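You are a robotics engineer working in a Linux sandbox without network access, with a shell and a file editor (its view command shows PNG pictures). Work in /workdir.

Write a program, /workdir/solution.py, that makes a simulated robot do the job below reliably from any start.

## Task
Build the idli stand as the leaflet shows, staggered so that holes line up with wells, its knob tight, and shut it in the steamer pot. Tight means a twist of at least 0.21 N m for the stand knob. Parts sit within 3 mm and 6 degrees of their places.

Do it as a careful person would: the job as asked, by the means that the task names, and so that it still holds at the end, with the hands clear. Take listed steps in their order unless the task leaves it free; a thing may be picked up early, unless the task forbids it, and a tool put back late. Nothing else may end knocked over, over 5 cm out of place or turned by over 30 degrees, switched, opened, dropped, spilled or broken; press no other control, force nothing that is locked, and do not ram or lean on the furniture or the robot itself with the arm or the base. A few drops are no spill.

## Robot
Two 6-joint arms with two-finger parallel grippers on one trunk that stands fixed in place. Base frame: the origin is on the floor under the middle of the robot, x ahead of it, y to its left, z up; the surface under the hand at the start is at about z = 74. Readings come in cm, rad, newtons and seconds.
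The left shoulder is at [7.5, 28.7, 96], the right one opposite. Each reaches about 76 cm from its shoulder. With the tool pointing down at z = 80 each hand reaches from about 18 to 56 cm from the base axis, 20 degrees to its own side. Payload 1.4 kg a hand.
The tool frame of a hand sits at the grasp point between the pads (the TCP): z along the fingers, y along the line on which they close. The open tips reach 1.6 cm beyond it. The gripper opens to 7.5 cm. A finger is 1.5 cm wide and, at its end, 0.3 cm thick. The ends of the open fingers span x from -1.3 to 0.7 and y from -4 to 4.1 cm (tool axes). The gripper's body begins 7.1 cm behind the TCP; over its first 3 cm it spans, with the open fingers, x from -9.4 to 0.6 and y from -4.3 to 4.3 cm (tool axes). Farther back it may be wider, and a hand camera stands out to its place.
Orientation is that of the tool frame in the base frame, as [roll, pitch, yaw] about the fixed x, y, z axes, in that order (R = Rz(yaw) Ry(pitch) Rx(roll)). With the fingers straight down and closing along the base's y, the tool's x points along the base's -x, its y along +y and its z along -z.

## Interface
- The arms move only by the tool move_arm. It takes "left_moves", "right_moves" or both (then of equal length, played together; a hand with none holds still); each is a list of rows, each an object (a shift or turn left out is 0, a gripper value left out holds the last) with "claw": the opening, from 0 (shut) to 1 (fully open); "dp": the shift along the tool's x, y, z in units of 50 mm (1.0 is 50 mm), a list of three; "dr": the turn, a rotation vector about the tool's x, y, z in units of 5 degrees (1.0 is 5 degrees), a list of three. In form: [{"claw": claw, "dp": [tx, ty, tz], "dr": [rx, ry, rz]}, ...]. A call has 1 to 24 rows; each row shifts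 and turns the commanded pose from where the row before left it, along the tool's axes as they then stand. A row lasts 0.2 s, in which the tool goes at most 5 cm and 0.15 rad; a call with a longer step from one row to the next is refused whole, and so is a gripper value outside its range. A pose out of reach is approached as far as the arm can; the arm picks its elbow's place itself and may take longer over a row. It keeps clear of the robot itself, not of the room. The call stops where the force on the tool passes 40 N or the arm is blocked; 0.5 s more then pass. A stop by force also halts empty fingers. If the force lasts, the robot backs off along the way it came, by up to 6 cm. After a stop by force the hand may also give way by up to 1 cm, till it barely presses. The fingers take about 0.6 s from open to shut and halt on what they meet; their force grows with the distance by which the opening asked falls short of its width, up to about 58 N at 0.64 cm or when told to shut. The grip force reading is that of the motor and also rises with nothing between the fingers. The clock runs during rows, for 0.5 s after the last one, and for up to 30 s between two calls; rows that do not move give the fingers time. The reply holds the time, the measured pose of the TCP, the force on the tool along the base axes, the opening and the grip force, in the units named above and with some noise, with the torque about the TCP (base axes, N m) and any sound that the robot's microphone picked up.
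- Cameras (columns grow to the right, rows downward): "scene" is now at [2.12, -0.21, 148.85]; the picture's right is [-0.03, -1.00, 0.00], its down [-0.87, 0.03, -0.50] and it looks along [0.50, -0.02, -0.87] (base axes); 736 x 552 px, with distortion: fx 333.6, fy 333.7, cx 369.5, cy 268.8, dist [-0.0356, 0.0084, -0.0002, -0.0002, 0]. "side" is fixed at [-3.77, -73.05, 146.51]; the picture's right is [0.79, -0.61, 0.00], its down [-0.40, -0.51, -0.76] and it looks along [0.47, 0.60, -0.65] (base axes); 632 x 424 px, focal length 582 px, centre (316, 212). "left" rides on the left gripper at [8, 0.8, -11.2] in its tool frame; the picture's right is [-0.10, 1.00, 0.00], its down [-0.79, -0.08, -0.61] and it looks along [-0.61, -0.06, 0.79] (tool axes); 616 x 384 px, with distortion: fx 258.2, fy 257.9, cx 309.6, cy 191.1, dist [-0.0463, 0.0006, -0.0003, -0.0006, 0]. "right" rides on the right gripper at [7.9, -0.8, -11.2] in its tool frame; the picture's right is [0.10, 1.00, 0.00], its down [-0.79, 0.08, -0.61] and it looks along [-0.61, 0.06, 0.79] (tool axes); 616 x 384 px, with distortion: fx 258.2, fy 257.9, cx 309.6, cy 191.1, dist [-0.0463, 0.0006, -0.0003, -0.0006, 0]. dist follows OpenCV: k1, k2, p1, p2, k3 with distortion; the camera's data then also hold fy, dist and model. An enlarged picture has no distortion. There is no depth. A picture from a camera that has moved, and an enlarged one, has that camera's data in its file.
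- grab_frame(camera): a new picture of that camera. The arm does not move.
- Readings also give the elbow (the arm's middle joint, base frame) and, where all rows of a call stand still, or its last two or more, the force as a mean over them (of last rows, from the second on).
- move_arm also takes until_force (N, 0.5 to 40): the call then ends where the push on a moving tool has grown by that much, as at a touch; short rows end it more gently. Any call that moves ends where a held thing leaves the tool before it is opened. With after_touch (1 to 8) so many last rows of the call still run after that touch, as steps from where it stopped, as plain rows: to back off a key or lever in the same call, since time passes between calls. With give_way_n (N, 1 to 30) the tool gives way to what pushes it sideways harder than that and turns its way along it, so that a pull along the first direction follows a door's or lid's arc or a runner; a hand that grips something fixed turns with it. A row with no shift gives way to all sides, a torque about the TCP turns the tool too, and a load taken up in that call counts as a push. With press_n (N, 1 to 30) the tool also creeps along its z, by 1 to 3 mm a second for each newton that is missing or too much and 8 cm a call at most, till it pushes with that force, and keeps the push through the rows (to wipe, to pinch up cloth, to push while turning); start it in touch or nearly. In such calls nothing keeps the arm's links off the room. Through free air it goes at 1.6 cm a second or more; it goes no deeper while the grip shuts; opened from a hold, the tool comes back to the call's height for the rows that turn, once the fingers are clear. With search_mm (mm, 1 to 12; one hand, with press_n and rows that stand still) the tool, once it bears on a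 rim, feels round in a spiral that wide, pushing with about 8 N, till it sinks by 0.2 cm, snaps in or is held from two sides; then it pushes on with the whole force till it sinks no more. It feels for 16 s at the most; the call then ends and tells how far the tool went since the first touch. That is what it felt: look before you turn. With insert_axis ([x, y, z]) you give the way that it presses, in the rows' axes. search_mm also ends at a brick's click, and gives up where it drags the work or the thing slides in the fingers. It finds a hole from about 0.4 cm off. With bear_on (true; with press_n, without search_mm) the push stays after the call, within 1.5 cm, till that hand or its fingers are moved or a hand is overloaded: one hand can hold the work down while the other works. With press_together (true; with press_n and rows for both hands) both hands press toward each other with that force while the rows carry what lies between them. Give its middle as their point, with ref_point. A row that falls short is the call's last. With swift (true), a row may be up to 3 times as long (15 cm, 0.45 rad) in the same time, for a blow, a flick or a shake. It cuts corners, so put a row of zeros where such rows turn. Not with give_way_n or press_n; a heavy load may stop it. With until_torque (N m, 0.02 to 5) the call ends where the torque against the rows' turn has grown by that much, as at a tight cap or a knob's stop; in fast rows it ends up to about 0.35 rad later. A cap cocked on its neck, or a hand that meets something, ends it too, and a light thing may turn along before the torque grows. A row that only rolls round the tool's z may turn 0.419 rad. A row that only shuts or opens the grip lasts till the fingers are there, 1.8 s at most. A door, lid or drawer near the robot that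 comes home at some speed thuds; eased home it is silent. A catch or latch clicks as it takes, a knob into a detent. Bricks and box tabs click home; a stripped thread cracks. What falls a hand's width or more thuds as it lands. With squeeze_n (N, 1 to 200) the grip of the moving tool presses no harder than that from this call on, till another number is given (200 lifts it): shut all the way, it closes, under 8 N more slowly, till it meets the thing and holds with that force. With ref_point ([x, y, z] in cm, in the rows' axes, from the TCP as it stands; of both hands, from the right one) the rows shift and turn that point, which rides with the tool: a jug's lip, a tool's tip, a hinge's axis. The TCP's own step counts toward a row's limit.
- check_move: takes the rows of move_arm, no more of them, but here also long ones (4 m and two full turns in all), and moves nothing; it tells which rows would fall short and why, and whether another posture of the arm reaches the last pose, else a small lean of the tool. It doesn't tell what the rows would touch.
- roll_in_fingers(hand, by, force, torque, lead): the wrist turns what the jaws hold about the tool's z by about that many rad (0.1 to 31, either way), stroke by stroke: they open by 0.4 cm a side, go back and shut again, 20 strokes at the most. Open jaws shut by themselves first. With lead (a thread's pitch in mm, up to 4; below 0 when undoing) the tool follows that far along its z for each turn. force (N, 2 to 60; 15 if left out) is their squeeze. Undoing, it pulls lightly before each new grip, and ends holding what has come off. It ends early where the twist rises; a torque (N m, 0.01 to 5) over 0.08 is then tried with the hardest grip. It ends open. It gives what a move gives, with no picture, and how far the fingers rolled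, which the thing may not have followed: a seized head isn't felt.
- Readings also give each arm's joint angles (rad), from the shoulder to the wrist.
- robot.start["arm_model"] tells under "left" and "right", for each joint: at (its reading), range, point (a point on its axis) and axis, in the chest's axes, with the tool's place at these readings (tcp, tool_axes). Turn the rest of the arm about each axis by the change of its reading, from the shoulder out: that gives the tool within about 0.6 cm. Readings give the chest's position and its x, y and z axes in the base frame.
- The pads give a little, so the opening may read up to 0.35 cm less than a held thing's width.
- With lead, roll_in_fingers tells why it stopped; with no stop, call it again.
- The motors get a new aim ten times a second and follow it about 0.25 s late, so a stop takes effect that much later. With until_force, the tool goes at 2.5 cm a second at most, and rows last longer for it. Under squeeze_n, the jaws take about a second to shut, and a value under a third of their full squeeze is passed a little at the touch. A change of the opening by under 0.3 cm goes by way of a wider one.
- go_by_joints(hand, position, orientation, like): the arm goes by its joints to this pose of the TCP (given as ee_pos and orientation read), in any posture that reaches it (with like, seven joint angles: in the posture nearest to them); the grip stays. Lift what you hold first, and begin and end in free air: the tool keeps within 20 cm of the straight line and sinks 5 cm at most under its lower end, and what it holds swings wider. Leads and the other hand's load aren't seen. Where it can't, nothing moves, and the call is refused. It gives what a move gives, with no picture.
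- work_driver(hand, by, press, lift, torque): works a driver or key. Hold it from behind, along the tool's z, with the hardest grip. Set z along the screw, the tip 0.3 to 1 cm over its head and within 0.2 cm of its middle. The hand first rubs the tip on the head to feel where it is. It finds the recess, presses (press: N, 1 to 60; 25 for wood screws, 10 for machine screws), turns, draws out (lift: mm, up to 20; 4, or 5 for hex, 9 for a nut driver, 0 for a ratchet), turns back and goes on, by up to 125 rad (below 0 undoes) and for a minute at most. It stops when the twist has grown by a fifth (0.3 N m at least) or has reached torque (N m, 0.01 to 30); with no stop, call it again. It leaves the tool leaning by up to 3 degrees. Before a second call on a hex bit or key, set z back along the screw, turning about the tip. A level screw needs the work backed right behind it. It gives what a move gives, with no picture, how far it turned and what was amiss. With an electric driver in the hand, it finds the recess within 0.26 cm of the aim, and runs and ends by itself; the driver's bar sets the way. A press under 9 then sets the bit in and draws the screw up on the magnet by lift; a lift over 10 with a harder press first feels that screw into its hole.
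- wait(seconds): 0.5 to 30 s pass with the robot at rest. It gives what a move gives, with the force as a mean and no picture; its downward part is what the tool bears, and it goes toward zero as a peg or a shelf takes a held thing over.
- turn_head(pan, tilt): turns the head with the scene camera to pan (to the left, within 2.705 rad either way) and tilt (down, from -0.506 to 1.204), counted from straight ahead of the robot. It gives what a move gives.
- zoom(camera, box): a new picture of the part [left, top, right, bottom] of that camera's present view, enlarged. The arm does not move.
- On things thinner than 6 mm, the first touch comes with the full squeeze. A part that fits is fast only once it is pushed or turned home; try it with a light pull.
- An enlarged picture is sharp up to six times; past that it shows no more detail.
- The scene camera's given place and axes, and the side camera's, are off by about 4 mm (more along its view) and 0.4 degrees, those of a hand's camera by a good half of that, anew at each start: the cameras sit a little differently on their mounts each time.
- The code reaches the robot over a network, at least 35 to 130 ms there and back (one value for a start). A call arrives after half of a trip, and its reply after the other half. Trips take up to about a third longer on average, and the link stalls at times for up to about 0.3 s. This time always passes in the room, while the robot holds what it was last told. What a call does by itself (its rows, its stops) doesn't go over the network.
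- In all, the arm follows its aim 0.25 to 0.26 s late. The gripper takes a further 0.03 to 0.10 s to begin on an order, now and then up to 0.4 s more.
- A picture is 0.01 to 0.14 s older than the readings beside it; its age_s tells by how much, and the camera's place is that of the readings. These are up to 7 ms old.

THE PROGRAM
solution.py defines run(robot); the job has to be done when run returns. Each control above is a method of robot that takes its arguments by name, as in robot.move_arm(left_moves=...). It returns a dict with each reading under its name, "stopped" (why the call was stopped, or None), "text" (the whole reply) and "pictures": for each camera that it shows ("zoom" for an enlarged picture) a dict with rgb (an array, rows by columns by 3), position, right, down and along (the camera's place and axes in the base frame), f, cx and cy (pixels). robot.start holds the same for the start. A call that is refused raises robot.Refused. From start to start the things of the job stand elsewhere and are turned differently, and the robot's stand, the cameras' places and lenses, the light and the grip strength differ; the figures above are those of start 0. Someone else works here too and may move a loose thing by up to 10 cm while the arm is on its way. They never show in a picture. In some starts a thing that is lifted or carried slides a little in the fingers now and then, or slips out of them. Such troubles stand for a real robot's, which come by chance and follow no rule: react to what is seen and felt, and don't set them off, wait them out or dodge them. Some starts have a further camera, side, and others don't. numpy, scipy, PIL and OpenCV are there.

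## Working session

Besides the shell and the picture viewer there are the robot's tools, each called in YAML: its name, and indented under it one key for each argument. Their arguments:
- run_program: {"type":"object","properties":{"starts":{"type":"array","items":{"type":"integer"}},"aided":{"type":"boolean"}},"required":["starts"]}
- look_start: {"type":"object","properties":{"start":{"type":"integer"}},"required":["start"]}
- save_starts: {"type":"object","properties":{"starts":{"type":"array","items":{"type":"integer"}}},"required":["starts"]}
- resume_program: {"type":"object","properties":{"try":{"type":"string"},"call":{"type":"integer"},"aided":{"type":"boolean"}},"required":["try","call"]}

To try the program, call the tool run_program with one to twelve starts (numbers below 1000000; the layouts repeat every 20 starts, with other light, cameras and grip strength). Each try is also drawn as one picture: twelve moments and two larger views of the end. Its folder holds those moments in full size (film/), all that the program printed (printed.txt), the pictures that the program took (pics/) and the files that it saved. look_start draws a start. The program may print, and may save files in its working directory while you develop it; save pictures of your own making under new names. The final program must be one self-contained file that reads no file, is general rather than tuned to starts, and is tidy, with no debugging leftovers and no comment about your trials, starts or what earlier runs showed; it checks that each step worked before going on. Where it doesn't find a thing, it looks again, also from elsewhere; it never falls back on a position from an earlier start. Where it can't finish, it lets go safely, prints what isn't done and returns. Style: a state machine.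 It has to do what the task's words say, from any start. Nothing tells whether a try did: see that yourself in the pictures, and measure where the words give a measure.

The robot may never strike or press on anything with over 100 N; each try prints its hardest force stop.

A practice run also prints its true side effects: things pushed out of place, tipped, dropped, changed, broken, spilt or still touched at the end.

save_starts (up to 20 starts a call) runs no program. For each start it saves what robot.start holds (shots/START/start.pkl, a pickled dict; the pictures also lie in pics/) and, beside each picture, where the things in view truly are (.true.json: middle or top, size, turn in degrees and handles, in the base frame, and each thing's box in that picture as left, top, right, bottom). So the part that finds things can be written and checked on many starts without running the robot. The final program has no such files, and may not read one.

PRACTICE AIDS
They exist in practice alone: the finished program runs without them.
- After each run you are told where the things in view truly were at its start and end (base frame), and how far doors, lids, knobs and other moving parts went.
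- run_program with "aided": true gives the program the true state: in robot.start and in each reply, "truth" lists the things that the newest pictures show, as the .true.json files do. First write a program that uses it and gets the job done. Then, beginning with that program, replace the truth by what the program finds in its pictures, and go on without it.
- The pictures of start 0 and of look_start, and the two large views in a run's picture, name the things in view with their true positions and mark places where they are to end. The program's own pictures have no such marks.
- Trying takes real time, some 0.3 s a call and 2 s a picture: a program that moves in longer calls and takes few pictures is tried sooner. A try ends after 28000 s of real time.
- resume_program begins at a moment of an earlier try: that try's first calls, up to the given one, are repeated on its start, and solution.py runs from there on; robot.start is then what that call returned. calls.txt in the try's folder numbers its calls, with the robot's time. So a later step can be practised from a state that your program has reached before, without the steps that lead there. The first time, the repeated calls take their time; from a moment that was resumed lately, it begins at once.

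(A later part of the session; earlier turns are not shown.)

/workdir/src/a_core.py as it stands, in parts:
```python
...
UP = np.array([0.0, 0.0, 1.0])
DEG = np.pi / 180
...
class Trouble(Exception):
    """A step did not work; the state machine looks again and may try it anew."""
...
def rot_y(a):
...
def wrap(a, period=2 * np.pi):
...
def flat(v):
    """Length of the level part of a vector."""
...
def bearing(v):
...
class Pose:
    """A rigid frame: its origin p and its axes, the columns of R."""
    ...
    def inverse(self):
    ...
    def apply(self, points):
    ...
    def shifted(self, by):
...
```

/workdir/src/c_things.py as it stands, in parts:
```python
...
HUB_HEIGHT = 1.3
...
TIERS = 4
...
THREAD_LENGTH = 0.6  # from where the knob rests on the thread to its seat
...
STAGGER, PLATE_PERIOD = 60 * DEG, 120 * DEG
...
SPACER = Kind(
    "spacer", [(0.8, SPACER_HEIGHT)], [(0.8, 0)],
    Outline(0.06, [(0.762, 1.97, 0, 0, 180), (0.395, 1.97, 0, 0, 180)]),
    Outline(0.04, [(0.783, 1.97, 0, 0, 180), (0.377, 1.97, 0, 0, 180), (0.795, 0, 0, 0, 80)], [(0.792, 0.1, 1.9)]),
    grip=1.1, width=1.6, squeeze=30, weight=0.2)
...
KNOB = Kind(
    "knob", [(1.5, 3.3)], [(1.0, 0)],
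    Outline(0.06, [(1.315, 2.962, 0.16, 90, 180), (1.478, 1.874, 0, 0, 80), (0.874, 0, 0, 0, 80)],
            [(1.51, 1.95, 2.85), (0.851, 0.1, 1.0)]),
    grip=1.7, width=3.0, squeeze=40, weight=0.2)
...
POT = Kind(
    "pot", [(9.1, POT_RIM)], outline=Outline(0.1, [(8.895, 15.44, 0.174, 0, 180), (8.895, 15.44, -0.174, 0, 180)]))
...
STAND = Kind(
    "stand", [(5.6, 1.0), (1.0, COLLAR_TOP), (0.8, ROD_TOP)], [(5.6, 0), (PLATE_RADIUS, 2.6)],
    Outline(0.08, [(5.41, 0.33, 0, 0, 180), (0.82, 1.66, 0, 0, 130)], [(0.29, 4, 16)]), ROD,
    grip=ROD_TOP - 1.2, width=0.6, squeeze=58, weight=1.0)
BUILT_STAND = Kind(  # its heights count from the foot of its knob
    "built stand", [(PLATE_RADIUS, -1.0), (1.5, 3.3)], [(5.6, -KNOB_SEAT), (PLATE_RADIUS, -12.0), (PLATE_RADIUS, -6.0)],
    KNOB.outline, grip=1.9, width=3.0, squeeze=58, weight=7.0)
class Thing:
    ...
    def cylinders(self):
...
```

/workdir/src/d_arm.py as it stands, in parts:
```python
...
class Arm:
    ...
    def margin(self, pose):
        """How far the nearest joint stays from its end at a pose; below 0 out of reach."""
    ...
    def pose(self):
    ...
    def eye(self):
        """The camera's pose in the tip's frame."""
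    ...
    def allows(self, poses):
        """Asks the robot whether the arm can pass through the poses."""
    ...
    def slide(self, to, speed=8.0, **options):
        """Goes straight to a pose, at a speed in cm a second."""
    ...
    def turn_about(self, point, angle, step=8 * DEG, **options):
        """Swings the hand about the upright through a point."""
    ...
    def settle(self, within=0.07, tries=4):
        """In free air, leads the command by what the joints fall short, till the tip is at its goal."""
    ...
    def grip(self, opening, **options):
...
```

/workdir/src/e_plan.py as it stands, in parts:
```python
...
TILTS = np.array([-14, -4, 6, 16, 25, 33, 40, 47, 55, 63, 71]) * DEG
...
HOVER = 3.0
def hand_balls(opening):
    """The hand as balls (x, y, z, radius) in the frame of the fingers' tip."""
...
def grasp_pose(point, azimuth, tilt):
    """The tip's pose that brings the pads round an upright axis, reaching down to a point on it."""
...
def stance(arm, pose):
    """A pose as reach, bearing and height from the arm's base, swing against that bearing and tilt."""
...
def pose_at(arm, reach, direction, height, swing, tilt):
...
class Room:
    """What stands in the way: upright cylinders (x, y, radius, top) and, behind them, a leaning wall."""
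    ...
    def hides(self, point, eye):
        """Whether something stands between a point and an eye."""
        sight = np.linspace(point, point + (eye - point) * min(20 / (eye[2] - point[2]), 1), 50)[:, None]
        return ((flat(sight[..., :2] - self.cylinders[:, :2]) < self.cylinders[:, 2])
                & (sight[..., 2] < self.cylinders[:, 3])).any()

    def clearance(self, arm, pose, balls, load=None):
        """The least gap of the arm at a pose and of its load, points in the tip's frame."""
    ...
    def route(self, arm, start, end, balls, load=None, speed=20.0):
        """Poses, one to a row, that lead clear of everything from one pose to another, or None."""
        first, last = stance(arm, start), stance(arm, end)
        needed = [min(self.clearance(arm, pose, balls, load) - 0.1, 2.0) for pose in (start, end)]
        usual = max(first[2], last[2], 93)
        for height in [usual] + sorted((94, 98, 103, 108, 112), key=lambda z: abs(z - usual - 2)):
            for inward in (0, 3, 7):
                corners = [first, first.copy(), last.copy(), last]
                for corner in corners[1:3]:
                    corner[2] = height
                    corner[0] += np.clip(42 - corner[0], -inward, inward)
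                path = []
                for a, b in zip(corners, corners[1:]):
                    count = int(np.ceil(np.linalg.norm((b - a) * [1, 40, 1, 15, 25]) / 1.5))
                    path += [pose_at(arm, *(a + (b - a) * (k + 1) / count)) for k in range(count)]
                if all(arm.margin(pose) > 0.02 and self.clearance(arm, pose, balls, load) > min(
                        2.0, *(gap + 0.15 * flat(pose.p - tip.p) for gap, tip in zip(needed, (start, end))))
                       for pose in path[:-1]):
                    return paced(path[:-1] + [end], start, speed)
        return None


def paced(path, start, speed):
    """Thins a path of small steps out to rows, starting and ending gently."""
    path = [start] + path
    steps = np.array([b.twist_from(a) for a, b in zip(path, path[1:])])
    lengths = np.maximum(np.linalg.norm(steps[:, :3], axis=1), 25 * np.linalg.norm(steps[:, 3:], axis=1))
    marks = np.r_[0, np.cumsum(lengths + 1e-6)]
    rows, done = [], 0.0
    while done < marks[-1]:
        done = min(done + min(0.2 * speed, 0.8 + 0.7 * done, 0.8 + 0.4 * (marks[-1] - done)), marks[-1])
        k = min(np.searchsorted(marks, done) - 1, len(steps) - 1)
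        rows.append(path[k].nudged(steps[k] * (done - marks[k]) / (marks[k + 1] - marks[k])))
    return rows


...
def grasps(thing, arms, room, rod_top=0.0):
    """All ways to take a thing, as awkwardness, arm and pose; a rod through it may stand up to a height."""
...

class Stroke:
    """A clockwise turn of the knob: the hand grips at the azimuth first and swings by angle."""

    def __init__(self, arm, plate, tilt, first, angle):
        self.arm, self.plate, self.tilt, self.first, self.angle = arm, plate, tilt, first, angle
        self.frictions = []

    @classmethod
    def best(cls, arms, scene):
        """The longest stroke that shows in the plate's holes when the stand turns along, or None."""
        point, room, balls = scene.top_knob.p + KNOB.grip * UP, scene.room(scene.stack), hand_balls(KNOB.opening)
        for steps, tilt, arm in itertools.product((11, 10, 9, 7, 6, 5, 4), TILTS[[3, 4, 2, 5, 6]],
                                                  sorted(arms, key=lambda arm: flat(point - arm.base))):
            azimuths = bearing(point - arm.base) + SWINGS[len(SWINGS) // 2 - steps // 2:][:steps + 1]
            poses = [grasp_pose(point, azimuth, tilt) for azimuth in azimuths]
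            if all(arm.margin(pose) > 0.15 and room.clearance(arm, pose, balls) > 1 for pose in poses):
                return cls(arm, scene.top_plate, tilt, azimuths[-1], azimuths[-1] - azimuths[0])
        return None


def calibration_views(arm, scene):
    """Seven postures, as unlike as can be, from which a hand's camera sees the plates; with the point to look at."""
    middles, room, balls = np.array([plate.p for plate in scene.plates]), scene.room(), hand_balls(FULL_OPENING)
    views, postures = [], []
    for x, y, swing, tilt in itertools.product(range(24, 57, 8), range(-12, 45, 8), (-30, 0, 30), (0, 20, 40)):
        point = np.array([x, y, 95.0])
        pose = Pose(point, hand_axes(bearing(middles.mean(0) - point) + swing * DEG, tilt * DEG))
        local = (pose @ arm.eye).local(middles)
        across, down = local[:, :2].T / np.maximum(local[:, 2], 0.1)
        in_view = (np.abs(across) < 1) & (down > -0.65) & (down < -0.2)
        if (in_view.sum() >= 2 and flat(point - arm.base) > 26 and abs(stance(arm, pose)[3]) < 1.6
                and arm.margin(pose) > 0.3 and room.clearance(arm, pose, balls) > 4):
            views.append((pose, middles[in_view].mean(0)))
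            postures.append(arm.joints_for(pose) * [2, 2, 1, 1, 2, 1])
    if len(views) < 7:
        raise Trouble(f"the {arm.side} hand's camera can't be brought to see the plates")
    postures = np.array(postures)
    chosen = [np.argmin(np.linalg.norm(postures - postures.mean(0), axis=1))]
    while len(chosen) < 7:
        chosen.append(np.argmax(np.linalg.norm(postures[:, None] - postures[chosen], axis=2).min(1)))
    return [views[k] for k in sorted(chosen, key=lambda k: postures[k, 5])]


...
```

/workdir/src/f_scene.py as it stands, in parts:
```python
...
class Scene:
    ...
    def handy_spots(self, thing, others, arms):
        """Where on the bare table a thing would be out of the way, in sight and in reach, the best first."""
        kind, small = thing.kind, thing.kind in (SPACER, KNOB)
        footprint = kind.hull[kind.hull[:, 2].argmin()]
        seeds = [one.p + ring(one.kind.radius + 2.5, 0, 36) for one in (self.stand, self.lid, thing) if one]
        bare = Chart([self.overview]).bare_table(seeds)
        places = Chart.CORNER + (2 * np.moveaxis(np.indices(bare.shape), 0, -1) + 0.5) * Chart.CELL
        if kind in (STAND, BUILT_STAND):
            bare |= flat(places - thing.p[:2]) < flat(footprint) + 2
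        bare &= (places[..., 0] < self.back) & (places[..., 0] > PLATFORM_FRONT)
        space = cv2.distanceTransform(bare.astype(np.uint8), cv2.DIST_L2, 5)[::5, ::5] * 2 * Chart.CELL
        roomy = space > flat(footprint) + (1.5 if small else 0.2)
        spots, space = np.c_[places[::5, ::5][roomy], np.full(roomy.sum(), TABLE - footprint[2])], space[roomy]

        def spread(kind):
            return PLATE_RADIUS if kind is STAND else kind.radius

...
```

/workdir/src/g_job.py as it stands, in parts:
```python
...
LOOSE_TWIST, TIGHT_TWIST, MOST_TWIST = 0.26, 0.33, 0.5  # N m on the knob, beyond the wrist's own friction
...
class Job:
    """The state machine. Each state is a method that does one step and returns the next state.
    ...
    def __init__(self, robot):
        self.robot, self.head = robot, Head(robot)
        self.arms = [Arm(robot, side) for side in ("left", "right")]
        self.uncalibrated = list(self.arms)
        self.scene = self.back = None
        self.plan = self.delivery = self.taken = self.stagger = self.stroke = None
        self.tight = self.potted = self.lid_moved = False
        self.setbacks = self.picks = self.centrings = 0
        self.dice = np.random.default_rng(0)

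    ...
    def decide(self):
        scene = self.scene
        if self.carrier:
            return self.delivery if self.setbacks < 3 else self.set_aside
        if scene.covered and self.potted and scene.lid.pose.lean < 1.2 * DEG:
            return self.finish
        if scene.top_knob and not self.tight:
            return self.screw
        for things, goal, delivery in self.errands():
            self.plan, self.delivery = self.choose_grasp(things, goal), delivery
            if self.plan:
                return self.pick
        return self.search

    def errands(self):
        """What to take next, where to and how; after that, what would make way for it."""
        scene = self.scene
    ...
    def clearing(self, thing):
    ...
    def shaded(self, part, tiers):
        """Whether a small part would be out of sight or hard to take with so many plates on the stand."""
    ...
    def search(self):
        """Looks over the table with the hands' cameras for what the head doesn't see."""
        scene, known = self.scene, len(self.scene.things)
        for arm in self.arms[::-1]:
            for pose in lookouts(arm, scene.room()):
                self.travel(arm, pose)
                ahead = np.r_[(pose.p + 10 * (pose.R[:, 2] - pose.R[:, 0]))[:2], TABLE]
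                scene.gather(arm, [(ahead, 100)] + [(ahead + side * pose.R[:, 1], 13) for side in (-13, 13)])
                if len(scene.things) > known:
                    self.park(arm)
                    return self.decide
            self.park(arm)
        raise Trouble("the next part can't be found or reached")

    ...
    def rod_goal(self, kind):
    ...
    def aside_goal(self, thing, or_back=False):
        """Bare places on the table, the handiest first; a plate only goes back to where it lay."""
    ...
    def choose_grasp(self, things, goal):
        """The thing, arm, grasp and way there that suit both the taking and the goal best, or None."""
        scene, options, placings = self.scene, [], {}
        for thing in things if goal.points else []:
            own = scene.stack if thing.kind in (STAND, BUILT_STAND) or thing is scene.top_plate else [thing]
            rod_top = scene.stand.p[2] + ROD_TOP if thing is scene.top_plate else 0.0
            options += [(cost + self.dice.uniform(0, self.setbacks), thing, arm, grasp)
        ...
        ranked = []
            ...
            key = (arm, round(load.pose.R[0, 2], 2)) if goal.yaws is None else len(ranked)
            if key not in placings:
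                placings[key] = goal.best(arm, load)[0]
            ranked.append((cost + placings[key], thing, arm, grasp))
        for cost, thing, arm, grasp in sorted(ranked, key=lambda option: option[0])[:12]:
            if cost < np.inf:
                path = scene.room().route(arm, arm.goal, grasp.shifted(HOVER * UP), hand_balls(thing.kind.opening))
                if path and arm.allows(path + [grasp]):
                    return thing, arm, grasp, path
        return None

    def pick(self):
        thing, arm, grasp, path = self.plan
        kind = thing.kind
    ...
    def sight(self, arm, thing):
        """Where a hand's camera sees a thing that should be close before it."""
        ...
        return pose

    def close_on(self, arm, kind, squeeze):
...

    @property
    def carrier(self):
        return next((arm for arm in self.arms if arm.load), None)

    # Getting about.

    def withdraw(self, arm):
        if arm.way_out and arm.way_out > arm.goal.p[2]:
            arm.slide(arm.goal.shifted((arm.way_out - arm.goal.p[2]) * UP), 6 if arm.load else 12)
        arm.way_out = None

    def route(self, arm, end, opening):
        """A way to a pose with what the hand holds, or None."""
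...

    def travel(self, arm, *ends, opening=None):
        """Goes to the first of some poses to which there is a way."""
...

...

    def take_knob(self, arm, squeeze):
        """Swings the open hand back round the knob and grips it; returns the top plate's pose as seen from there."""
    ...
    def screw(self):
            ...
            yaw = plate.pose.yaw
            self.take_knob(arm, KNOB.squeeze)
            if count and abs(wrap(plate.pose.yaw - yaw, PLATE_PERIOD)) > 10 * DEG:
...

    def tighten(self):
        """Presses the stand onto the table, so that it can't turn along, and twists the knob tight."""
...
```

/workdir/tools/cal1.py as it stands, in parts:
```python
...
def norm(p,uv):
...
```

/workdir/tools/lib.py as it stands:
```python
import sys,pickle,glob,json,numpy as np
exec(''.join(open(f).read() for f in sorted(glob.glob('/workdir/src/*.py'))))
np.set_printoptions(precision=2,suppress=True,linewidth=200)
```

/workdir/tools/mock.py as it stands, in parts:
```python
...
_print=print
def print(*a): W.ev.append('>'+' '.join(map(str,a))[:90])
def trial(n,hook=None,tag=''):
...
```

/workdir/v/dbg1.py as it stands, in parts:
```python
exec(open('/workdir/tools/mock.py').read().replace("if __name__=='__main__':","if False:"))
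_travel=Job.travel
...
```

```bash
cd /workdir; python3 - <<'EOF'
p='src/e_plan.py'; s=open(p).read()
a=s.index("class Stroke:"); b=s.index("def calibration_views")
s=s[:a]+'''class Stroke:
    """A clockwise turn of the knob: the hand grips at the azimuth first and swings by angle."""

    def __init__(self, arm, plate, tilt, first, angle):
        self.arm, self.plate, self.tilt, self.first, self.angle = arm, plate, tilt, first, angle
        self.frictions = []

    def grasp(self, share=0.0):
        """The tip's pose when a share of the stroke is done."""
        point = self.plate.p + (HUB_HEIGHT + THREAD_LENGTH / 2 + KNOB.grip) * UP
        return grasp_pose(point, self.first - share * self.angle, self.tilt)

    @classmethod
    def best(cls, arms, scene):
        """The longest stroke that shows in the plate's holes when the stand turns along, or None."""
        plate, room, balls = scene.top_plate, scene.room(scene.stack), hand_balls(KNOB.opening)
        for angle, tilt, arm in itertools.product(np.array([180, 160, 140, 100, 80, 60, 40]) * DEG, TILTS[2:7],
                                                  sorted(arms, key=lambda arm: flat(plate.p - arm.base))):
            stroke = cls(arm, plate, tilt, bearing(plate.p - arm.base) + angle / 2, angle)
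            poses = [stroke.grasp(share) for share in np.linspace(0, 1, 13)] + [stroke.grasp(0.5).shifted(HOVER * UP)]
            if all(arm.margin(pose) > 0.14 and room.clearance(arm, pose, balls) > 1 for pose in poses):
                return stroke
        return None


'''+s[b:]
open(p,'w').write(s)

p='src/g_job.py'; s=open(p).read()
s=s.replace("""        if arm.way_out and arm.way_out > arm.goal.p[2]:
            arm.slide(arm.goal.shifted((arm.way_out - arm.goal.p[2]) * UP), 6 if arm.load else 12)
        arm.way_out = None
""","""        \"\"\"Lifts the hand clear; an empty one leans as much more as its reach needs.\"\"\"
        if arm.way_out and arm.way_out > arm.goal.p[2]:
            raised = arm.goal.shifted((arm.way_out - arm.goal.p[2]) * UP)
            ends = (raised @ Pose(np.zeros(3), rot_y(-lean * DEG)) for lean in (0, 8, 16, 24))
            arm.slide(next((end for end in ends if arm.load or arm.margin(end) > 0.08), raised), 6 if arm.load else 12)
        arm.way_out = None
""")
a=s.index("    def take_knob"); b=s.index("    def tighten")
s=s[:a]+'''    def take_knob(self, arm):
        """Swings the open hand back round the knob, looks where the top plate is now and grips."""
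        stroke = self.stroke
        back = wrap(bearing(stroke.grasp().R[:, 1]) - bearing(arm.goal.R[:, 1]) - 2.5) + 2.5
        arm.turn_about(stroke.plate.p, back, opening=KNOB.opening)
        stroke.plate.pose = self.sight(arm, stroke.plate)
        arm.goal = stroke.grasp()
        arm.settle(0.15, 2)
        self.close_on(arm, KNOB, KNOB.squeeze)

    def screw(self):
        """Turns the knob down, stroke by stroke, till the stand turns with it."""
        stroke = self.stroke = Stroke.best(self.arms, self.scene)
        if not stroke:
            raise Trouble("no hand can turn the knob")
        arm, plate = stroke.arm, stroke.plate
        self.travel(arm, stroke.grasp(0.5).shifted(HOVER * UP), opening=KNOB.opening)
        arm.settle(0.3, 1)
        plate.pose = self.sight(arm, plate)
        arm.way_out = arm.goal.p[2]
        arm.slide(stroke.grasp(0.5), 5)
        self.take_knob(arm)
        yaw = plate.pose.yaw
        for _ in range(int(10 * 2 * np.pi / stroke.angle)):
            arm.weight = -1.5
            arm.turn_about(plate.p, -stroke.angle, until_torque=MOST_TWIST)
            stroke.frictions.append(arm.torque[2])
            blocked, arm.weight = arm.stopped, 0.0
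            arm.grip(KNOB.opening)
            self.take_knob(arm)
            if blocked or abs(wrap(plate.pose.yaw - yaw, PLATE_PERIOD)) > 12 * DEG:
                return self.tighten
        raise Trouble("the knob doesn't come down")

'''+s[b:]
s=s.replace("self.take_knob(arm, KNOB.squeeze)","self.take_knob(arm)")
s=s.replace("""            if key not in placings:
                placings[key] = goal.best(arm, load)[0]
            ranked.append((cost + placings[key], thing, arm, grasp))
        for cost, thing, arm, grasp in sorted(ranked, key=lambda option: option[0])[:12]:
            if cost < np.inf:
                path = scene.room().route(arm, arm.goal, grasp.shifted(HOVER * UP), hand_balls(thing.kind.opening))
                if path and arm.allows(path + [grasp]):
                    return thing, arm, grasp, path
        return None
""","""            if key not in placings:
                placings[key] = goal.best(arm, load)[0]
            ranked.append((cost + placings[key], thing, arm, grasp, load))
        for cost, thing, arm, grasp, load in sorted(ranked, key=lambda option: option[0])[:20]:
            if cost < np.inf:
                hover, over = grasp.shifted(HOVER * UP), goal.best(arm, load)[1]
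                path = scene.room().route(arm, arm.goal, hover, hand_balls(thing.kind.opening))
                onward = flat(over.p - thing.p) < 1.5 or self.haul(arm, load, thing, hover, over @ load.pose.inverse())
                if path and onward and arm.allows(path + [grasp]):
                    return thing, arm, grasp, path
        return None
""")
a=s.index("    def route(self, arm, end, opening):"); b=s.index("    def travel(")
s=s[:a]+'''    def haul(self, arm, load, taken, start, end):
        """A way for an arm with a load, which is no longer where it was taken, or None."""
        gone = [thing for thing in self.scene.things if thing.kind is not POT and flat(thing.p - taken.p) < 1]
        return self.scene.room(gone).route(arm, start, end, hand_balls(load.kind.width),
                                           load.pose.apply(load.kind.hull), 13)

    def route(self, arm, end, opening):
        if arm.load:
            return self.haul(arm, arm.load, self.taken, arm.goal, end)
        room = self.scene.room() if self.scene else Room([], 75.0)
        return room.route(arm, arm.goal, end, hand_balls(opening or arm.opening))

'''+s[b:]
open(p,'w').write(s)
EOF
(python3 tools/mock.py 0 2 4 6 8 10 12 14 16 18 > v/m1.txt 2>&1 &  python3 tools/mock.py 1 3 5 7 9 11 13 15 17 19 > v/m2.txt 2>&1; wait); cat v/m1.txt v/m2.txt | sed 's/drop0.1//g' | cut -c1-420
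```

```text
0  sim 724 cpu 8 stroke ('r', 140, 33) rspace t47 drop2.8 | lplate t47 drop1.5 | rspace t47  | lplate t40  | rspace t40  | lplate t33  | lspace t33  | lplate t33  | rknob t33  | rstand t40 drop-0.0 | rlid t33 drop-0.0 | >The stand is built, its knob is tight and it is shut in the pot.
2  sim 714 cpu 9 stroke ('r', 180, 16) rspace t47 drop2.8 | rplate t47 drop1.5 | rspace t47  | rplate t40  | rspace t33  | rplate t33  | rspace t25  | lplate t47  | rknob t40  | rstand t40 drop-0.0 | rlid t25 drop-0.0 | >The stand is built, its knob is tight and it is shut in the pot.
4  sim 752 cpu 9 stroke ('r', 160, 16) rspace t47 drop2.8 | lplate t47 drop1.5 | rspace t47  | lplate t40  | rspace t47  | rplate t16  | rlid t25 drop-0.1 ASIDE[ 45. -51.] | rspace t33  | lplate t33  | lknob t33  | rstand t40 drop-0.0 | rlid t25 drop-0.0 | >The stand is built, its knob is tight and it is shut in the pot.
6  sim 723 cpu 6 stroke ('r', 140, 25) rspace t47 drop2.8 | rplate t47 drop1.5 | rspace t47  | rplate t40  | rspace t33  | rplate t40  | rspace t25  | lplate t47  | rknob t33  | rstand t40 drop-0.0 | rlid t40 drop-0.0 | >The stand is built, its knob is tight and it is shut in the pot.
8  sim 728 cpu 6 stroke ('r', 180, 6) rspace t47 drop2.8 | rplate t47 drop1.5 | lspace t40 drop0.7 | lplate t33 drop0.3 | rspace t33  | lplate t25  | lspace t47  | lplate t25  | lknob t47  | rstand t33 drop-0.0 | rlid t25 drop-0.0 | >The stand is built, its knob is tight and it is shut in the pot.
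10  sim 762 cpu 7 stroke ('r', 140, 40) lspace t47 drop2.8 | lplate t47 drop1.5 | lspace t47  | lplate t40  | lspace t40  | lplate t33  | rspace t25  | lplate t33  | rlid t25 drop-0.1 ASIDE[ 45. -48.] | rknob t33  | rstand t40 drop-0.0 | rlid t33 drop-0.0 | >The stand is built, its knob is tight and it is shut in the pot.
12  sim 748 cpu 9 stroke ('l', 180, 6) lspace t47 drop2.8 | lplate t47 drop1.5 | lspace t47  | lplate t40  | lspace t25  | lplate t16  | rlid t25 drop-0.1 ASIDE[ 39. -39.] | rspace t25  | lplate t25  | rknob t47  | rstand t47 drop-0.0 | rlid t40 drop-0.0 | >The stand is built, its knob is tight and it is shut in the pot.
14  sim 725 cpu 9 stroke ('l', 140, 40) lspace t47 drop2.8 | lplate t47 drop1.5 | lspace t47  | lplate t40  | lspace t40  | lplate t25  | lspace t25  | lplate t33  | lknob t33  | rstand t40 drop-0.0 | rlid t33 drop-0.0 | >The stand is built, its knob is tight and it is shut in the pot.
16  sim 843 cpu 9 stroke ('l', 80, 40) lspace t47 drop2.8 | lplate t47 drop1.5 | lspace t47  | lplate t40  | lspace t40  | lplate t40  | rlid t33 drop-0.1 ASIDE[ 36. -44.] | rspace t40  | lplate t40  | lknob t47  | rstand t40 drop-0.0 | rlid t33 drop-0.0 | >The stand is built, its knob is tight and it is shut in the pot.
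18  sim 720 cpu 8 stroke ('r', 160, 16) rspace t47 drop2.8 | rplate t47 drop1.5 | rspace t47  | lplate t47  | rspace t16  | rplate t40  | lspace t47  | rplate t47  | rknob t16  | rstand t40 drop-0.0 | rlid t40 drop-0.0 | >The stand is built, its knob is tight and it is shut in the pot.
1  sim 447 cpu 10 stroke ('r', 180, 6) rspace t47 drop2.8 | rplate t47 drop1.5 | rspace t47  | rplate t33 drop0.3 | rspace t16  | lplate t40  | rspace t25  | rplate t33  | lknob t47  | >Looking again: there is no way for the right arm. | >Looking again: there is no way for the right arm. | >Looking again: there is no way for the right arm. | >Looking again: there is no way for the right arm. | >Looking again: there i
3  sim 761 cpu 5 stroke ('l', 140, 25) lspace t47 drop2.8 | lplate t47 drop1.5 | lspace t47  | lplate t40  | rspace t33  | lplate t33  | rlid t40 drop-0.1 ASIDE[ 48. -44.] | rspace t40  | lplate t33  | lknob t47  | rstand t63 drop-0.0 | rlid t55 drop-0.0 | >The stand is built, its knob is tight and it is shut in the pot.
5  sim 804 cpu 6 stroke ('l', 80, 40) lspace t47 drop2.8 | lplate t47 drop1.5 | lspace t47  | lplate t40  | lspace t40  | lplate t40  | lspace t40  | lplate t40  | rknob t47  | rstand t47 drop-0.0 | rlid t33 drop-0.0 | >The stand is built, its knob is tight and it is shut in the pot.
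7  sim 766 cpu 6 stroke ('r', 100, 33) rspace t47 drop2.8 | rplate t47 drop1.5 | rspace t47  | lplate t40  | rspace t40  | lplate t40  | rspace t47  | lplate t40  | rknob t47  | rstand t40 drop-0.0 | rlid t33 drop-0.0 | >The stand is built, its knob is tight and it is shut in the pot.
9  sim 713 cpu 7 stroke None rspace t47 drop2.8 | rplate t47 drop1.5 | lspace t47  | lplate t40  | lspace t33  | lplate t33  | rlid t16 drop-0.1 ASIDE[ 40. -48.] | >Looking again: the next part can't be found or reached. | >Looking again: the next part can't be found or reached. | >Looking again: the next part can't be found or reached. | >Looking again: the next part can't be found or reached. | >Looking again: the 
11  sim 723 cpu 10 stroke ('r', 160, 16) rspace t47 drop2.8 | rplate t47 drop1.5 | rspace t47  | rplate t40  | rspace t16  | lplate t40  | rspace t33  | rplate t40  | rknob t33  | rstand t40 drop-0.0 | rlid t33 drop-0.0 | >The stand is built, its knob is tight and it is shut in the pot.
13  sim 754 cpu 9 stroke ('r', 160, 25) rspace t47 drop2.8 | rplate t47 drop1.5 | rspace t47  | lplate t40  | rspace t47  | lplate t40  | rlid t25 drop-0.1 ASIDE[ 49. -55.] | rspace t40  | lplate t40  | rknob t25  | rstand t40 drop-0.0 | rlid t33 drop-0.0 | >The stand is built, its knob is tight and it is shut in the pot.
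15  sim 729 cpu 9 stroke ('r', 180, 6) rspace t47 drop2.8 | rplate t47 drop1.5 | rspace t33 drop1.6 | rplate t47  | rspace t40  | lplate t40  | lspace t47  | rplate t33  | lknob t47  | rstand t40 drop-0.0 | rlid t33 drop-0.0 | >The stand is built, its knob is tight and it is shut in the pot.
17  sim 711 cpu 9 stroke ('r', 160, 16) rspace t47 drop2.8 | rplate t47 drop1.5 | rspace t47  | lplate t40  | rspace t25  | lplate t40  | rspace t16  | lplate t40  | rknob t16  | rstand t40 drop-0.0 | rlid t40 drop-0.0 | >The stand is built, its knob is tight and it is shut in the pot.
19  sim 679 cpu 11 stroke None rspace t47 drop2.8 | rplate t47 drop1.5 | rspace t47  | lplate t40  | rspace t25  | lplate t40  | >Looking again: the next part can't be found or reached. | >Looking again: the next part can't be found or reached. | >Looking again: the next part can't be found or reached. | >Looking again: the next part can't be found or reached. | >Looking again: the next part can't be found or reached
```

```bash
cd /workdir; python3 v/dbg1.py 1 | cut -c1-200; cat > v/dbg3.py <<'EOF'
exec(open('/workdir/tools/mock.py').read().replace("if __name__=='__main__':","if False:"))
class Stop(BaseException): pass
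def search(self):
    sc=self.scene
    _print('stand',sc.stand.p,'pot',sc.pot.p,'lid',sc.lid and sc.lid.p,'plates',[p.p for p in sc.plates],'seen',[(t.kind.name,t.p) for t in sc.small_parts],'true',[(t.kind.name,t.p) for t in W.loose if t.kind in(SPACER,KNOB)])
    for things,goal,delivery in self.errands():
        _print([t.kind.name for t in things],delivery.__name__,np.array(goal.points),[len(list(grasps(t,self.arms,sc.room([t])))) for t in things])
    raise Stop
Job.search=search
for n in sys.argv[1:]:
    _print('layout',n)
    try: trial(int(n))
    except Stop: _print(' | '.join(W.ev))
EOF
python3 v/dbg3.py 9 19
```

```text
layout 1
['trial', 'run', 'screw', 'travel']
right from [ 26.07 -57.52 100.     7.52  20.  ] 0.3993699048367172 [-1.01 -0.19  1.83  1.14 -0.05 -0.13]
   to [41.74 22.57 93.8   0.    6.  ] 0.15913124574807735 [0.39 0.7  0.94 1.38 0.   0.  ]
       0.4 [-1.01 -0.19  1.83  1.14 -0.05 -0.13] 8.8
       0.41 [-0.83 -0.09  1.77  1.12 -0.04 -0.11] 9.9
       0.41 [-0.66  0.01  1.7   1.12 -0.03 -0.1 ] 11.3
       0.4 [-0.48  0.12  1.62  1.13 -0.02 -0.08] 10.3
       0.38 [-0.3   0.22  1.53  1.15 -0.01 -0.06] 7.6
       0.35 [-0.13  0.33  1.42  1.19 -0.01 -0.05] 6.7
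       0.3 [ 0.05  0.44  1.29  1.23 -0.01 -0.03] 5.9
       0.24 [ 0.22  0.57  1.14  1.29 -0.   -0.02] 4.5
       0.16 [0.39 0.7  0.94 1.38 0.   0.  ] 1.9
rspace t47 drop2.8 | rplate t47 drop1.5 | rspace t47 drop0.1 | rplate t33 drop0.3 | rspace t16 drop0.1 | lplate t40 drop0.1 | rspace t25 drop0.1 | rplate t33 drop0.1 | lknob t47 drop0.1
layout 9
stand [45.8 -3.8 74. ] pot [ 49.7 -27.   74. ] lid [ 40.04 -47.95  74.  ] plates [array([31.6, 32.1, 75.4])] seen [('knob', array([ 30.6, -17.2,  74.4]))] true [('spacer', array([56.4, -5.4, 74. ])), ('knob', array([ 30.6, -17.2,  74.4]))]
[] thread [[45.8 -3.8 85.5]] []
[] thread [[45.8 -3.8 85.5]] []
rspace t47 drop2.8 | rplate t47 drop1.5 | lspace t47 drop0.1 | lplate t40 drop0.1 | lspace t33 drop0.1 | lplate t33 drop0.1 | rlid t16 drop-0.1 ASIDE[ 40. -48.]
layout 19
stand [47.1 -8.3 74. ] pot [ 49.7 -32.   74. ] lid [ 33.2 -45.5  74. ] plates [array([30.2, 29.5, 75.4])] seen [('knob', array([ 27.3, -11.5,  74. ]))] true [('knob', array([ 27.3, -11.5,  74. ])), ('spacer', array([ 36.2, -43.5,  74. ]))]
[] thread [[47.1 -8.3 85.5]] []
[] thread [[47.1 -8.3 85.5]] []
['lid'] set_aside [] [117]
rspace t47 drop2.8 | rplate t47 drop1.5 | rspace t47 drop0.1 | lplate t40 drop0.1 | rspace t25 drop0.1 | lplate t40 drop0.1
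```

```bash
cd /workdir; cat > v/dbg4.py <<'EOF'
exec(open('/workdir/tools/mock.py').read().replace("if __name__=='__main__':","if False:"))
class Stop(BaseException): pass
def decide(self):
    sc=self.scene
    _print('stand',sc.stand.p,'pot',sc.pot.p,'lid',sc.lid and sc.lid.p,'back',self.back,'seen',[(t.kind.name,t.p) for t in sc.small_parts])
    for part in sc.small_parts:
        G=sorted(grasps(part,self.arms,sc.room([part])),key=lambda g:g[0])
        _print(part.kind.name,part.p,self.shaded(part,4),len(G),[(round(c,1),a.side[0],(stance(a,g)[3:]/DEG).round()) for c,a,g in G[:6]])
        _print('  aside',np.array(self.aside_goal(part).points)[:3], bool(self.choose_grasp([part],self.aside_goal(part))), bool(self.choose_grasp([part],self.rod_goal(part.kind))))
    raise Stop
Job.decide=decide
for n in sys.argv[1:]:
    _print('layout',n)
    try: trial(int(n))
    except Stop: pass
EOF
python3 v/dbg4.py 9 19
```

```text
layout 9
stand [45.8 -3.8 74. ] pot [ 49.7 -27.   74. ] lid [ 33.2 -40.5  74. ] back 61.7 seen [('spacer', array([29.8, -0.9, 74. ])), ('spacer', array([24., -2., 74.])), ('spacer', array([35.4, -0.3, 74. ])), ('knob', array([ 30.6, -17.2,  74.4]))]
spacer [29.8 -0.9 74. ] False 184 [(np.float64(0.0), 'l', array([ 0., -4.])), (np.float64(0.0), 'l', array([0., 6.])), (np.float64(0.0), 'l', array([ 0., 16.])), (np.float64(0.0), 'l', array([ 0., 25.])), (np.float64(0.0), 'l', array([ 0., 33.])), (np.float64(0.0), 'l', array([ 0., 40.]))]
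  aside [[30.05 -5.95 74.  ]
 [29.05 -5.95 74.  ]
 [31.05 -6.95 74.  ]] True True
spacer [24. -2. 74.] False 99 [(np.float64(0.0), 'l', array([ 0., -4.])), (np.float64(0.0), 'r', array([  0., -14.])), (np.float64(0.0), 'l', array([-15.,  33.])), (np.float64(0.0), 'l', array([-15.,  25.])), (np.float64(0.0), 'l', array([-15.,  16.])), (np.float64(0.0), 'r', array([15., 16.]))]
  aside [[32.05 -6.95 74.  ]
 [31.05 -6.95 74.  ]
 [32.05 -5.95 74.  ]] True True
spacer [35.4 -0.3 74. ] False 212 [(np.float64(0.0), 'l', array([ 0., 16.])), (np.float64(0.0), 'l', array([ 0., 25.])), (np.float64(0.0), 'l', array([ 0., 33.])), (np.float64(0.0), 'l', array([ 0., 40.])), (np.float64(0.0), 'r', array([ 0., -4.])), (np.float64(0.0), 'r', array([0., 6.]))]
  aside [[32.05 -6.95 74.  ]
 [30.05 -6.95 74.  ]
 [31.05 -5.95 74.  ]] True True
knob [ 30.6 -17.2  74.4] False 135 [(np.float64(0.0), 'l', array([ 0., 16.])), (np.float64(0.0), 'l', array([ 0., 25.])), (np.float64(0.0), 'l', array([ 0., 33.])), (np.float64(0.0), 'l', array([ 0., 40.])), (np.float64(0.0), 'r', array([0., 6.])), (np.float64(0.0), 'l', array([ 0., 47.]))]
  aside [[ 49.05 -43.95  74.  ]
 [ 48.05 -45.95  74.  ]
 [ 48.05 -46.95  74.  ]] True True
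layout 19
stand [47.1 -8.3 74. ] pot [ 49.7 -32.   74. ] lid [ 33.2 -45.5  74. ] back 61.7 seen [('spacer', array([ 35.1, -11.3,  74. ])), ('spacer', array([34.4, -3.9, 74. ])), ('spacer', array([ 29.2, -20.2,  74.4])), ('knob', array([ 27.3, -11.5,  74. ]))]
spacer [ 35.1 -11.3  74. ] False 195 [(np.float64(0.0), 'l', array([ 0., 16.])), (np.float64(0.0), 'l', array([ 0., 25.])), (np.float64(0.0), 'l', array([ 0., 33.])), (np.float64(0.0), 'l', array([ 0., 40.])), (np.float64(0.0), 'r', array([0., 6.])), (np.float64(0.0), 'r', array([ 0., 16.]))]
  aside [[ 28.05  -1.95  74.  ]
 [ 28.05  -3.95  74.  ]
 [ 38.05 -16.95  74.  ]] True True
spacer [34.4 -3.9 74. ] False 228 [(np.float64(0.0), 'l', array([0., 6.])), (np.float64(0.0), 'l', array([ 0., 16.])), (np.float64(0.0), 'l', array([ 0., 25.])), (np.float64(0.0), 'l', array([ 0., 33.])), (np.float64(0.0), 'l', array([ 0., 40.])), (np.float64(0.0), 'r', array([ 0., -4.]))]
  aside [[30.05 -2.95 74.  ]
 [29.05 -1.95 74.  ]
 [28.05 -1.95 74.  ]] True True
spacer [ 29.2 -20.2  74.4] False 108 [(np.float64(0.0), 'r', array([  0., -14.])), (np.float64(0.0), 'r', array([ 0., -4.])), (np.float64(0.0), 'r', array([0., 6.])), (np.float64(0.0), 'r', array([15.,  6.])), (np.float64(0.0), 'r', array([-15.,  -4.])), (np.float64(0.0), 'r', array([15., -4.]))]
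  aside [[ 38.05 -17.95  74.  ]
 [ 28.05  -3.95  74.  ]
 [ 28.05  -4.95  74.  ]] True True
knob [ 27.3 -11.5  74. ] False 142 [(np.float64(0.0), 'l', array([0., 6.])), (np.float64(0.0), 'l', array([ 0., 16.])), (np.float64(0.0), 'l', array([ 0., 25.])), (np.float64(0.0), 'l', array([ 0., 33.])), (np.float64(0.0), 'l', array([ 0., 40.])), (np.float64(0.0), 'l', array([ 0., 47.]))]
  aside [[27.05 -5.95 74.  ]
 [27.05 -2.95 74.  ]
 [27.05 -1.95 74.  ]] True True
```

View /workdir/shots/19/pics/000_scene.png

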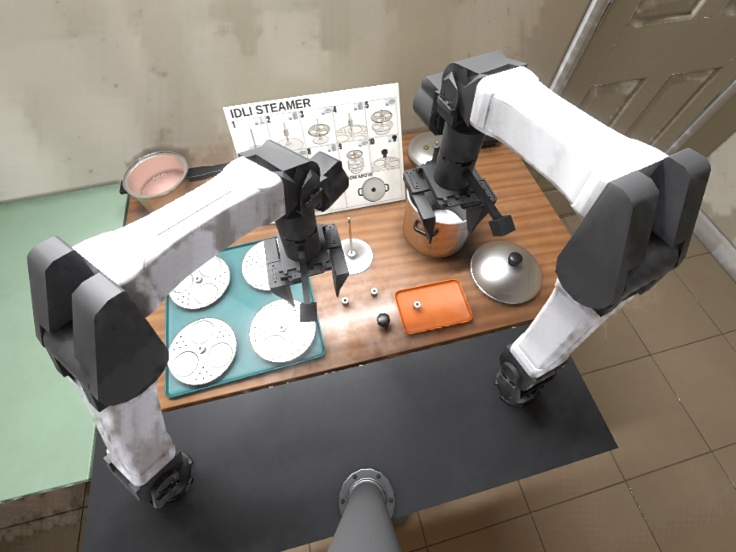

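```bash
cd /workdir; python3 - <<'EOF'
p='src/e_plan.py'; s=open(p).read()
old=s[s.index("        for height in [usual] + sorted("):s.index("def paced")]
new='''        heights = [usual] + sorted((94, 98, 103, 108, 112), key=lambda z: abs(z - usual - 2))
        for height, easing in itertools.product(heights, (0, 1, 2)):
            corners = [first, first.copy(), last.copy(), last]
            for corner in corners[1:3]:
                corner[2] = height
                if load is None:
                    corner[4] += np.clip(40 * DEG - corner[4], -12 * DEG * easing, 12 * DEG * easing)
                corner[0] += np.clip(32 + 14 * corner[4] - corner[0], -4 * easing, 4 * easing)
            path = []
            for a, b in zip(corners, corners[1:]):
                count = int(np.ceil(np.linalg.norm((b - a) * [1, 40, 1, 15, 25]) / 1.5))
                path += [pose_at(arm, *(a + (b - a) * (k + 1) / count)) for k in range(count)]
            if all(arm.margin(pose) > 0.02 and self.clearance(arm, pose, balls, load) > min(
                    2.0, *(gap + 0.15 * flat(pose.p - tip.p) for gap, tip in zip(needed, (start, end))))
                   for pose in path[:-1]):
                return paced(path[:-1] + [end], start, speed)
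        return None


'''
s=s.replace(old,new)
s=s.replace('''        """Whether something stands between a point and an eye."""
        sight = np.linspace(point, point + (eye - point) * min(20 / (eye[2] - point[2]), 1), 50)[:, None]
        return ((flat(sight[..., :2] - self.cylinders[:, :2]) < self.cylinders[:, 2])
                & (sight[..., 2] < self.cylinders[:, 3])).any()
''','''        """Whether something broad stands between a point and an eye."""
        sight = np.linspace(point, point + (eye - point) * min(20 / (eye[2] - point[2]), 1), 50)[:, None]
        broad = self.cylinders[self.cylinders[:, 2] > 1.2]
        return ((flat(sight[..., :2] - broad[:, :2]) < broad[:, 2]) & (sight[..., 2] < broad[:, 3])).any()
''')
open(p,'w').write(s)

p='src/f_scene.py'; s=open(p).read()
s=s.replace("        if kind in (STAND, BUILT_STAND):\n            bare |=","        if not small:\n            bare |=")
s=s.replace('''    @property
    def stack(self):''','''    @property
    def lacks_small_parts(self):
        return len(self.spacers) + self.tiers + self.top_spacer < TIERS or not (self.knob or self.top_knob)

    @property
    def stack(self):''')
open(p,'w').write(s)

p='src/g_job.py'; s=open(p).read()
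s=s.replace("self.tight = self.potted = self.lid_moved = False","self.tight = self.potted = self.lid_moved = self.searched = False")
s=s.replace("""            return self.screw
        for things, goal, delivery in self.errands():
            self.plan, self.delivery = self.choose_grasp(things, goal), delivery
            if self.plan:
                return self.pick
        return self.search
""","""            return self.screw
        if scene.lacks_small_parts and not self.tight and not self.searched:
            return self.pick if scene.lid and not self.lid_moved and self.prepare(*self.clearing(scene.lid)) else self.search
        return self.pick if any(self.prepare(*errand) for errand in self.errands()) else self.search

    def prepare(self, things, goal, delivery):
        self.plan, self.delivery = self.choose_grasp(things, goal), delivery
        return bool(self.plan)
""")
s=s.replace("""        scene, known = self.scene, len(self.scene.things)
""","""        scene, known, self.searched = self.scene, len(self.scene.things), True
""")
open(p,'w').write(s)
EOF
(python3 tools/mock.py 0 2 4 6 8 10 12 14 16 18 > v/m1.txt 2>&1 &  python3 tools/mock.py 1 3 5 7 9 11 13 15 17 19 > v/m2.txt 2>&1; wait); cat v/m1.txt v/m2.txt | sed 's/drop0.1//g; s/The stand is built.*/OK/; s/drop-0.[01]//g' | cut -c1-320
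```

```text
0  sim 725 cpu 8 stroke ('r', 140, 33) rspace t47 drop2.8 | lplate t47 drop1.5 | rspace t47  | lplate t40  | rspace t40  | lplate t33  | lspace t33  | lplate t33  | rknob t33  | rstand t40  | rlid t33  | >OK
2  sim 715 cpu 9 stroke ('r', 180, 16) rspace t47 drop2.8 | rplate t47 drop1.5 | rspace t47  | rplate t40  | rspace t33  | rplate t33  | rspace t25  | lplate t47  | rknob t40  | rstand t40  | rlid t25  | >OK
4  sim 752 cpu 11 stroke ('r', 160, 16) rlid t16  ASIDE[ 45. -51.] | rspace t47 drop2.8 | lplate t47 drop1.5 | rspace t47  | lplate t40  | rspace t16  | rplate t16  | rspace t47  | lplate t33  | lknob t33  | rstand t40  | rlid t25  | >OK
6  sim 725 cpu 8 stroke ('r', 140, 25) rspace t47 drop2.8 | rplate t47 drop1.5 | rspace t47  | rplate t40  | rspace t33  | rplate t40  | rspace t25  | lplate t47  | rknob t33  | rstand t40  | rlid t40  | >OK
8  sim 728 cpu 9 stroke ('r', 180, 6) rspace t47 drop2.8 | rplate t47 drop1.5 | lspace t40 drop0.7 | lplate t33 drop0.3 | rspace t33  | lplate t25  | lspace t47  | lplate t25  | lknob t47  | rstand t33  | rlid t25  | >OK
10  sim 763 cpu 9 stroke ('r', 140, 40) lspace t47 drop2.8 | lplate t47 drop1.5 | lspace t47  | lplate t40  | lspace t40  | lplate t33  | rspace t25  | lplate t33  | rlid t16  ASIDE[ 45. -48.] | rknob t33  | rstand t40  | rlid t33  | >OK
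12  sim 748 cpu 10 stroke ('l', 180, 6) rlid t6  ASIDE[ 39. -39.] | lspace t47 drop2.8 | lplate t47 drop1.5 | lspace t47  | lplate t40  | rspace t25  | lplate t16  | lspace t25  | lplate t25  | rknob t47  | rstand t47  | rlid t40  | >OK
14  sim 725 cpu 10 stroke ('l', 140, 40) lspace t47 drop2.8 | lplate t47 drop1.5 | lspace t47  | lplate t40  | lspace t40  | lplate t25  | lspace t25  | lplate t33  | lknob t33  | rstand t40  | rlid t33  | >OK
16  sim 846 cpu 9 stroke ('l', 80, 40) lspace t47 drop2.8 | lplate t47 drop1.5 | lspace t47  | lplate t40  | lspace t40  | lplate t40  | rlid t-4  ASIDE[ 36. -44.] | rspace t40  | lplate t40  | lknob t47  | rstand t40  | rlid t33  | >OK
18  sim 721 cpu 8 stroke ('r', 160, 16) rspace t47 drop2.8 | rplate t47 drop1.5 | rspace t47  | lplate t47  | rspace t16  | rplate t40  | lspace t47  | rplate t47  | rknob t16  | rstand t40  | rlid t40  | >OK
1  sim 722 cpu 11 stroke ('r', 180, 6) rspace t47 drop2.8 | rplate t47 drop1.5 | rspace t47  | rplate t33 drop0.3 | rspace t16  | lplate t40  | rspace t25  | rplate t33  | lknob t47  | rstand t40  | rlid t25  | >OK
3  sim 763 cpu 8 stroke ('l', 140, 25) lspace t47 drop2.8 | lplate t47 drop1.5 | lspace t47  | lplate t40  | rspace t33  | lplate t33  | rlid t6  ASIDE[ 48. -44.] | rspace t40  | lplate t33  | lknob t47  | rstand t63  | rlid t55  | >OK
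5  sim 806 cpu 9 stroke ('l', 80, 40) lspace t47 drop2.8 | lplate t47 drop1.5 | lspace t47  | lplate t40  | lspace t40  | lplate t40  | lspace t40  | lplate t40  | rknob t47  | rstand t47  | rlid t33  | >OK
7  sim 768 cpu 9 stroke ('r', 100, 33) rspace t47 drop2.8 | rplate t47 drop1.5 | rspace t47  | lplate t40  | rspace t40  | lplate t40  | rspace t47  | lplate t40  | rknob t47  | rstand t40  | rlid t33  | >OK
9  sim 730 cpu 9 stroke ('r', 140, 16) rspace t47 drop2.8 | rplate t47 drop1.5 | rspace t47  | lplate t40  | lspace t40  | lplate t33  | lspace t33  | lplate t25  | lknob t40  | rstand t40  | rlid t25  | >OK
11  sim 727 cpu 10 stroke ('r', 160, 16) rspace t47 drop2.8 | rplate t47 drop1.5 | rspace t47  | rplate t40  | rspace t16  | lplate t40  | rspace t33  | rplate t40  | rknob t33  | rstand t40  | rlid t33  | >OK
13  sim 756 cpu 9 stroke ('r', 160, 25) rlid t6  ASIDE[ 49. -55.] | rspace t47 drop2.8 | rplate t47 drop1.5 | rspace t47  | lplate t40  | rspace t40  | lplate t40  | rspace t47  | lplate t40  | rknob t25  | rstand t40  | rlid t33  | >OK
15  sim 731 cpu 10 stroke ('r', 180, 6) rspace t47 drop2.8 | rplate t47 drop1.5 | rspace t33 drop1.6 | rplate t47  | rspace t40  | lplate t40  | lspace t47  | rplate t33  | lknob t47  | rstand t40  | rlid t33  | >OK
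17  sim 715 cpu 8 stroke ('r', 160, 16) rspace t47 drop2.8 | rplate t47 drop1.5 | rspace t47  | lplate t40  | rspace t25  | lplate t40  | rspace t16  | lplate t40  | rknob t16  | rstand t40  | rlid t40  | >OK
19  sim 757 cpu 11 stroke ('r', 160, 16) rlid t6  ASIDE[ 45. -56.] | rspace t47 drop2.8 | rplate t47 drop1.5 | rspace t47  | lplate t40  | rspace t40  | lplate t40  | rspace t25  | rplate t47  | rknob t33  | rstand t40  | rlid t25  | >OK
```

```bash
cd /workdir; cat tools/embed.py; ls runs/017_start20 runs/016_start9; ls runs/017_start20/pics | wc -l; ls runs/017_start20/pics | head -8; head -5 runs/017_start20/calls.txt | cut -c1-300; du -sh runs; df -h /workdir | tail -1; python3 -c "
import json;d=json.load(open('shots/9/pics/000_scene.true.json'));print(d['things'][:3])"
```

```text
import sys,pickle,base64,zlib,numpy as np
st=pickle.load(open(sys.argv[1],'rb')); s=pickle.load(open(f'/workdir/shots/{sys.argv[2]}/start.pkl','rb'))
for p in s['pictures'].values(): p['rgb']=np.zeros_like(p['rgb'])
print('import base64,zlib,pickle\nSTATE,START=pickle.loads(zlib.decompress(base64.b64decode(%r)))'%base64.b64encode(zlib.compress(pickle.dumps((st,s)))))
runs/016_start9:
calls.txt
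film
film.png
joints.pkl
keep.pkl
log.txt
pics
printed.txt
solution.py

runs/017_start20:
calls.txt
data.pkl
film
film.png
log.txt
pics
printed.txt
solution.py
92
000_left.json
000_left.png
000_right.json
000_right.png
000_scene.json
000_scene.png
000_side.json
000_side.png
1 1.1 s turn_head
2 3.1 s move_arm
3 4.5 s move_arm
4 6.8 s move_arm
5 6.9 s grab_frame
536M	runs
/dev/vda        252G  2.1G   80G   3% /
[{'name': 'idli stand', 'centre': [45.8, -3.8, 82.1], 'size': [11.2, 11.2, 16.3], 'yaw': 170.0, 'tilt': 0, 'foot_top_z': [74.0, 90.3], 'box': [342, 234, 382, 287]}, {'name': 'spacer sleeve', 'centre': [29.8, -0.9, 75.0], 'size': [1.6, 1.6, 2.0], 'yaw': -8.0, 'tilt': 0, 'foot_top_z': [74.0, 76.0], 'box': [355, 319, 361, 328]}, {'name': 'idli plate', 'centre': [31.6, 32.1, 75.5], 'size': [15.3, 15.3, 2.3], 'yaw': -90.0, 'tilt': 0, 'foot_top_z': [74.4, 76.7], 'box': [193, 302, 256, 363]}]
```

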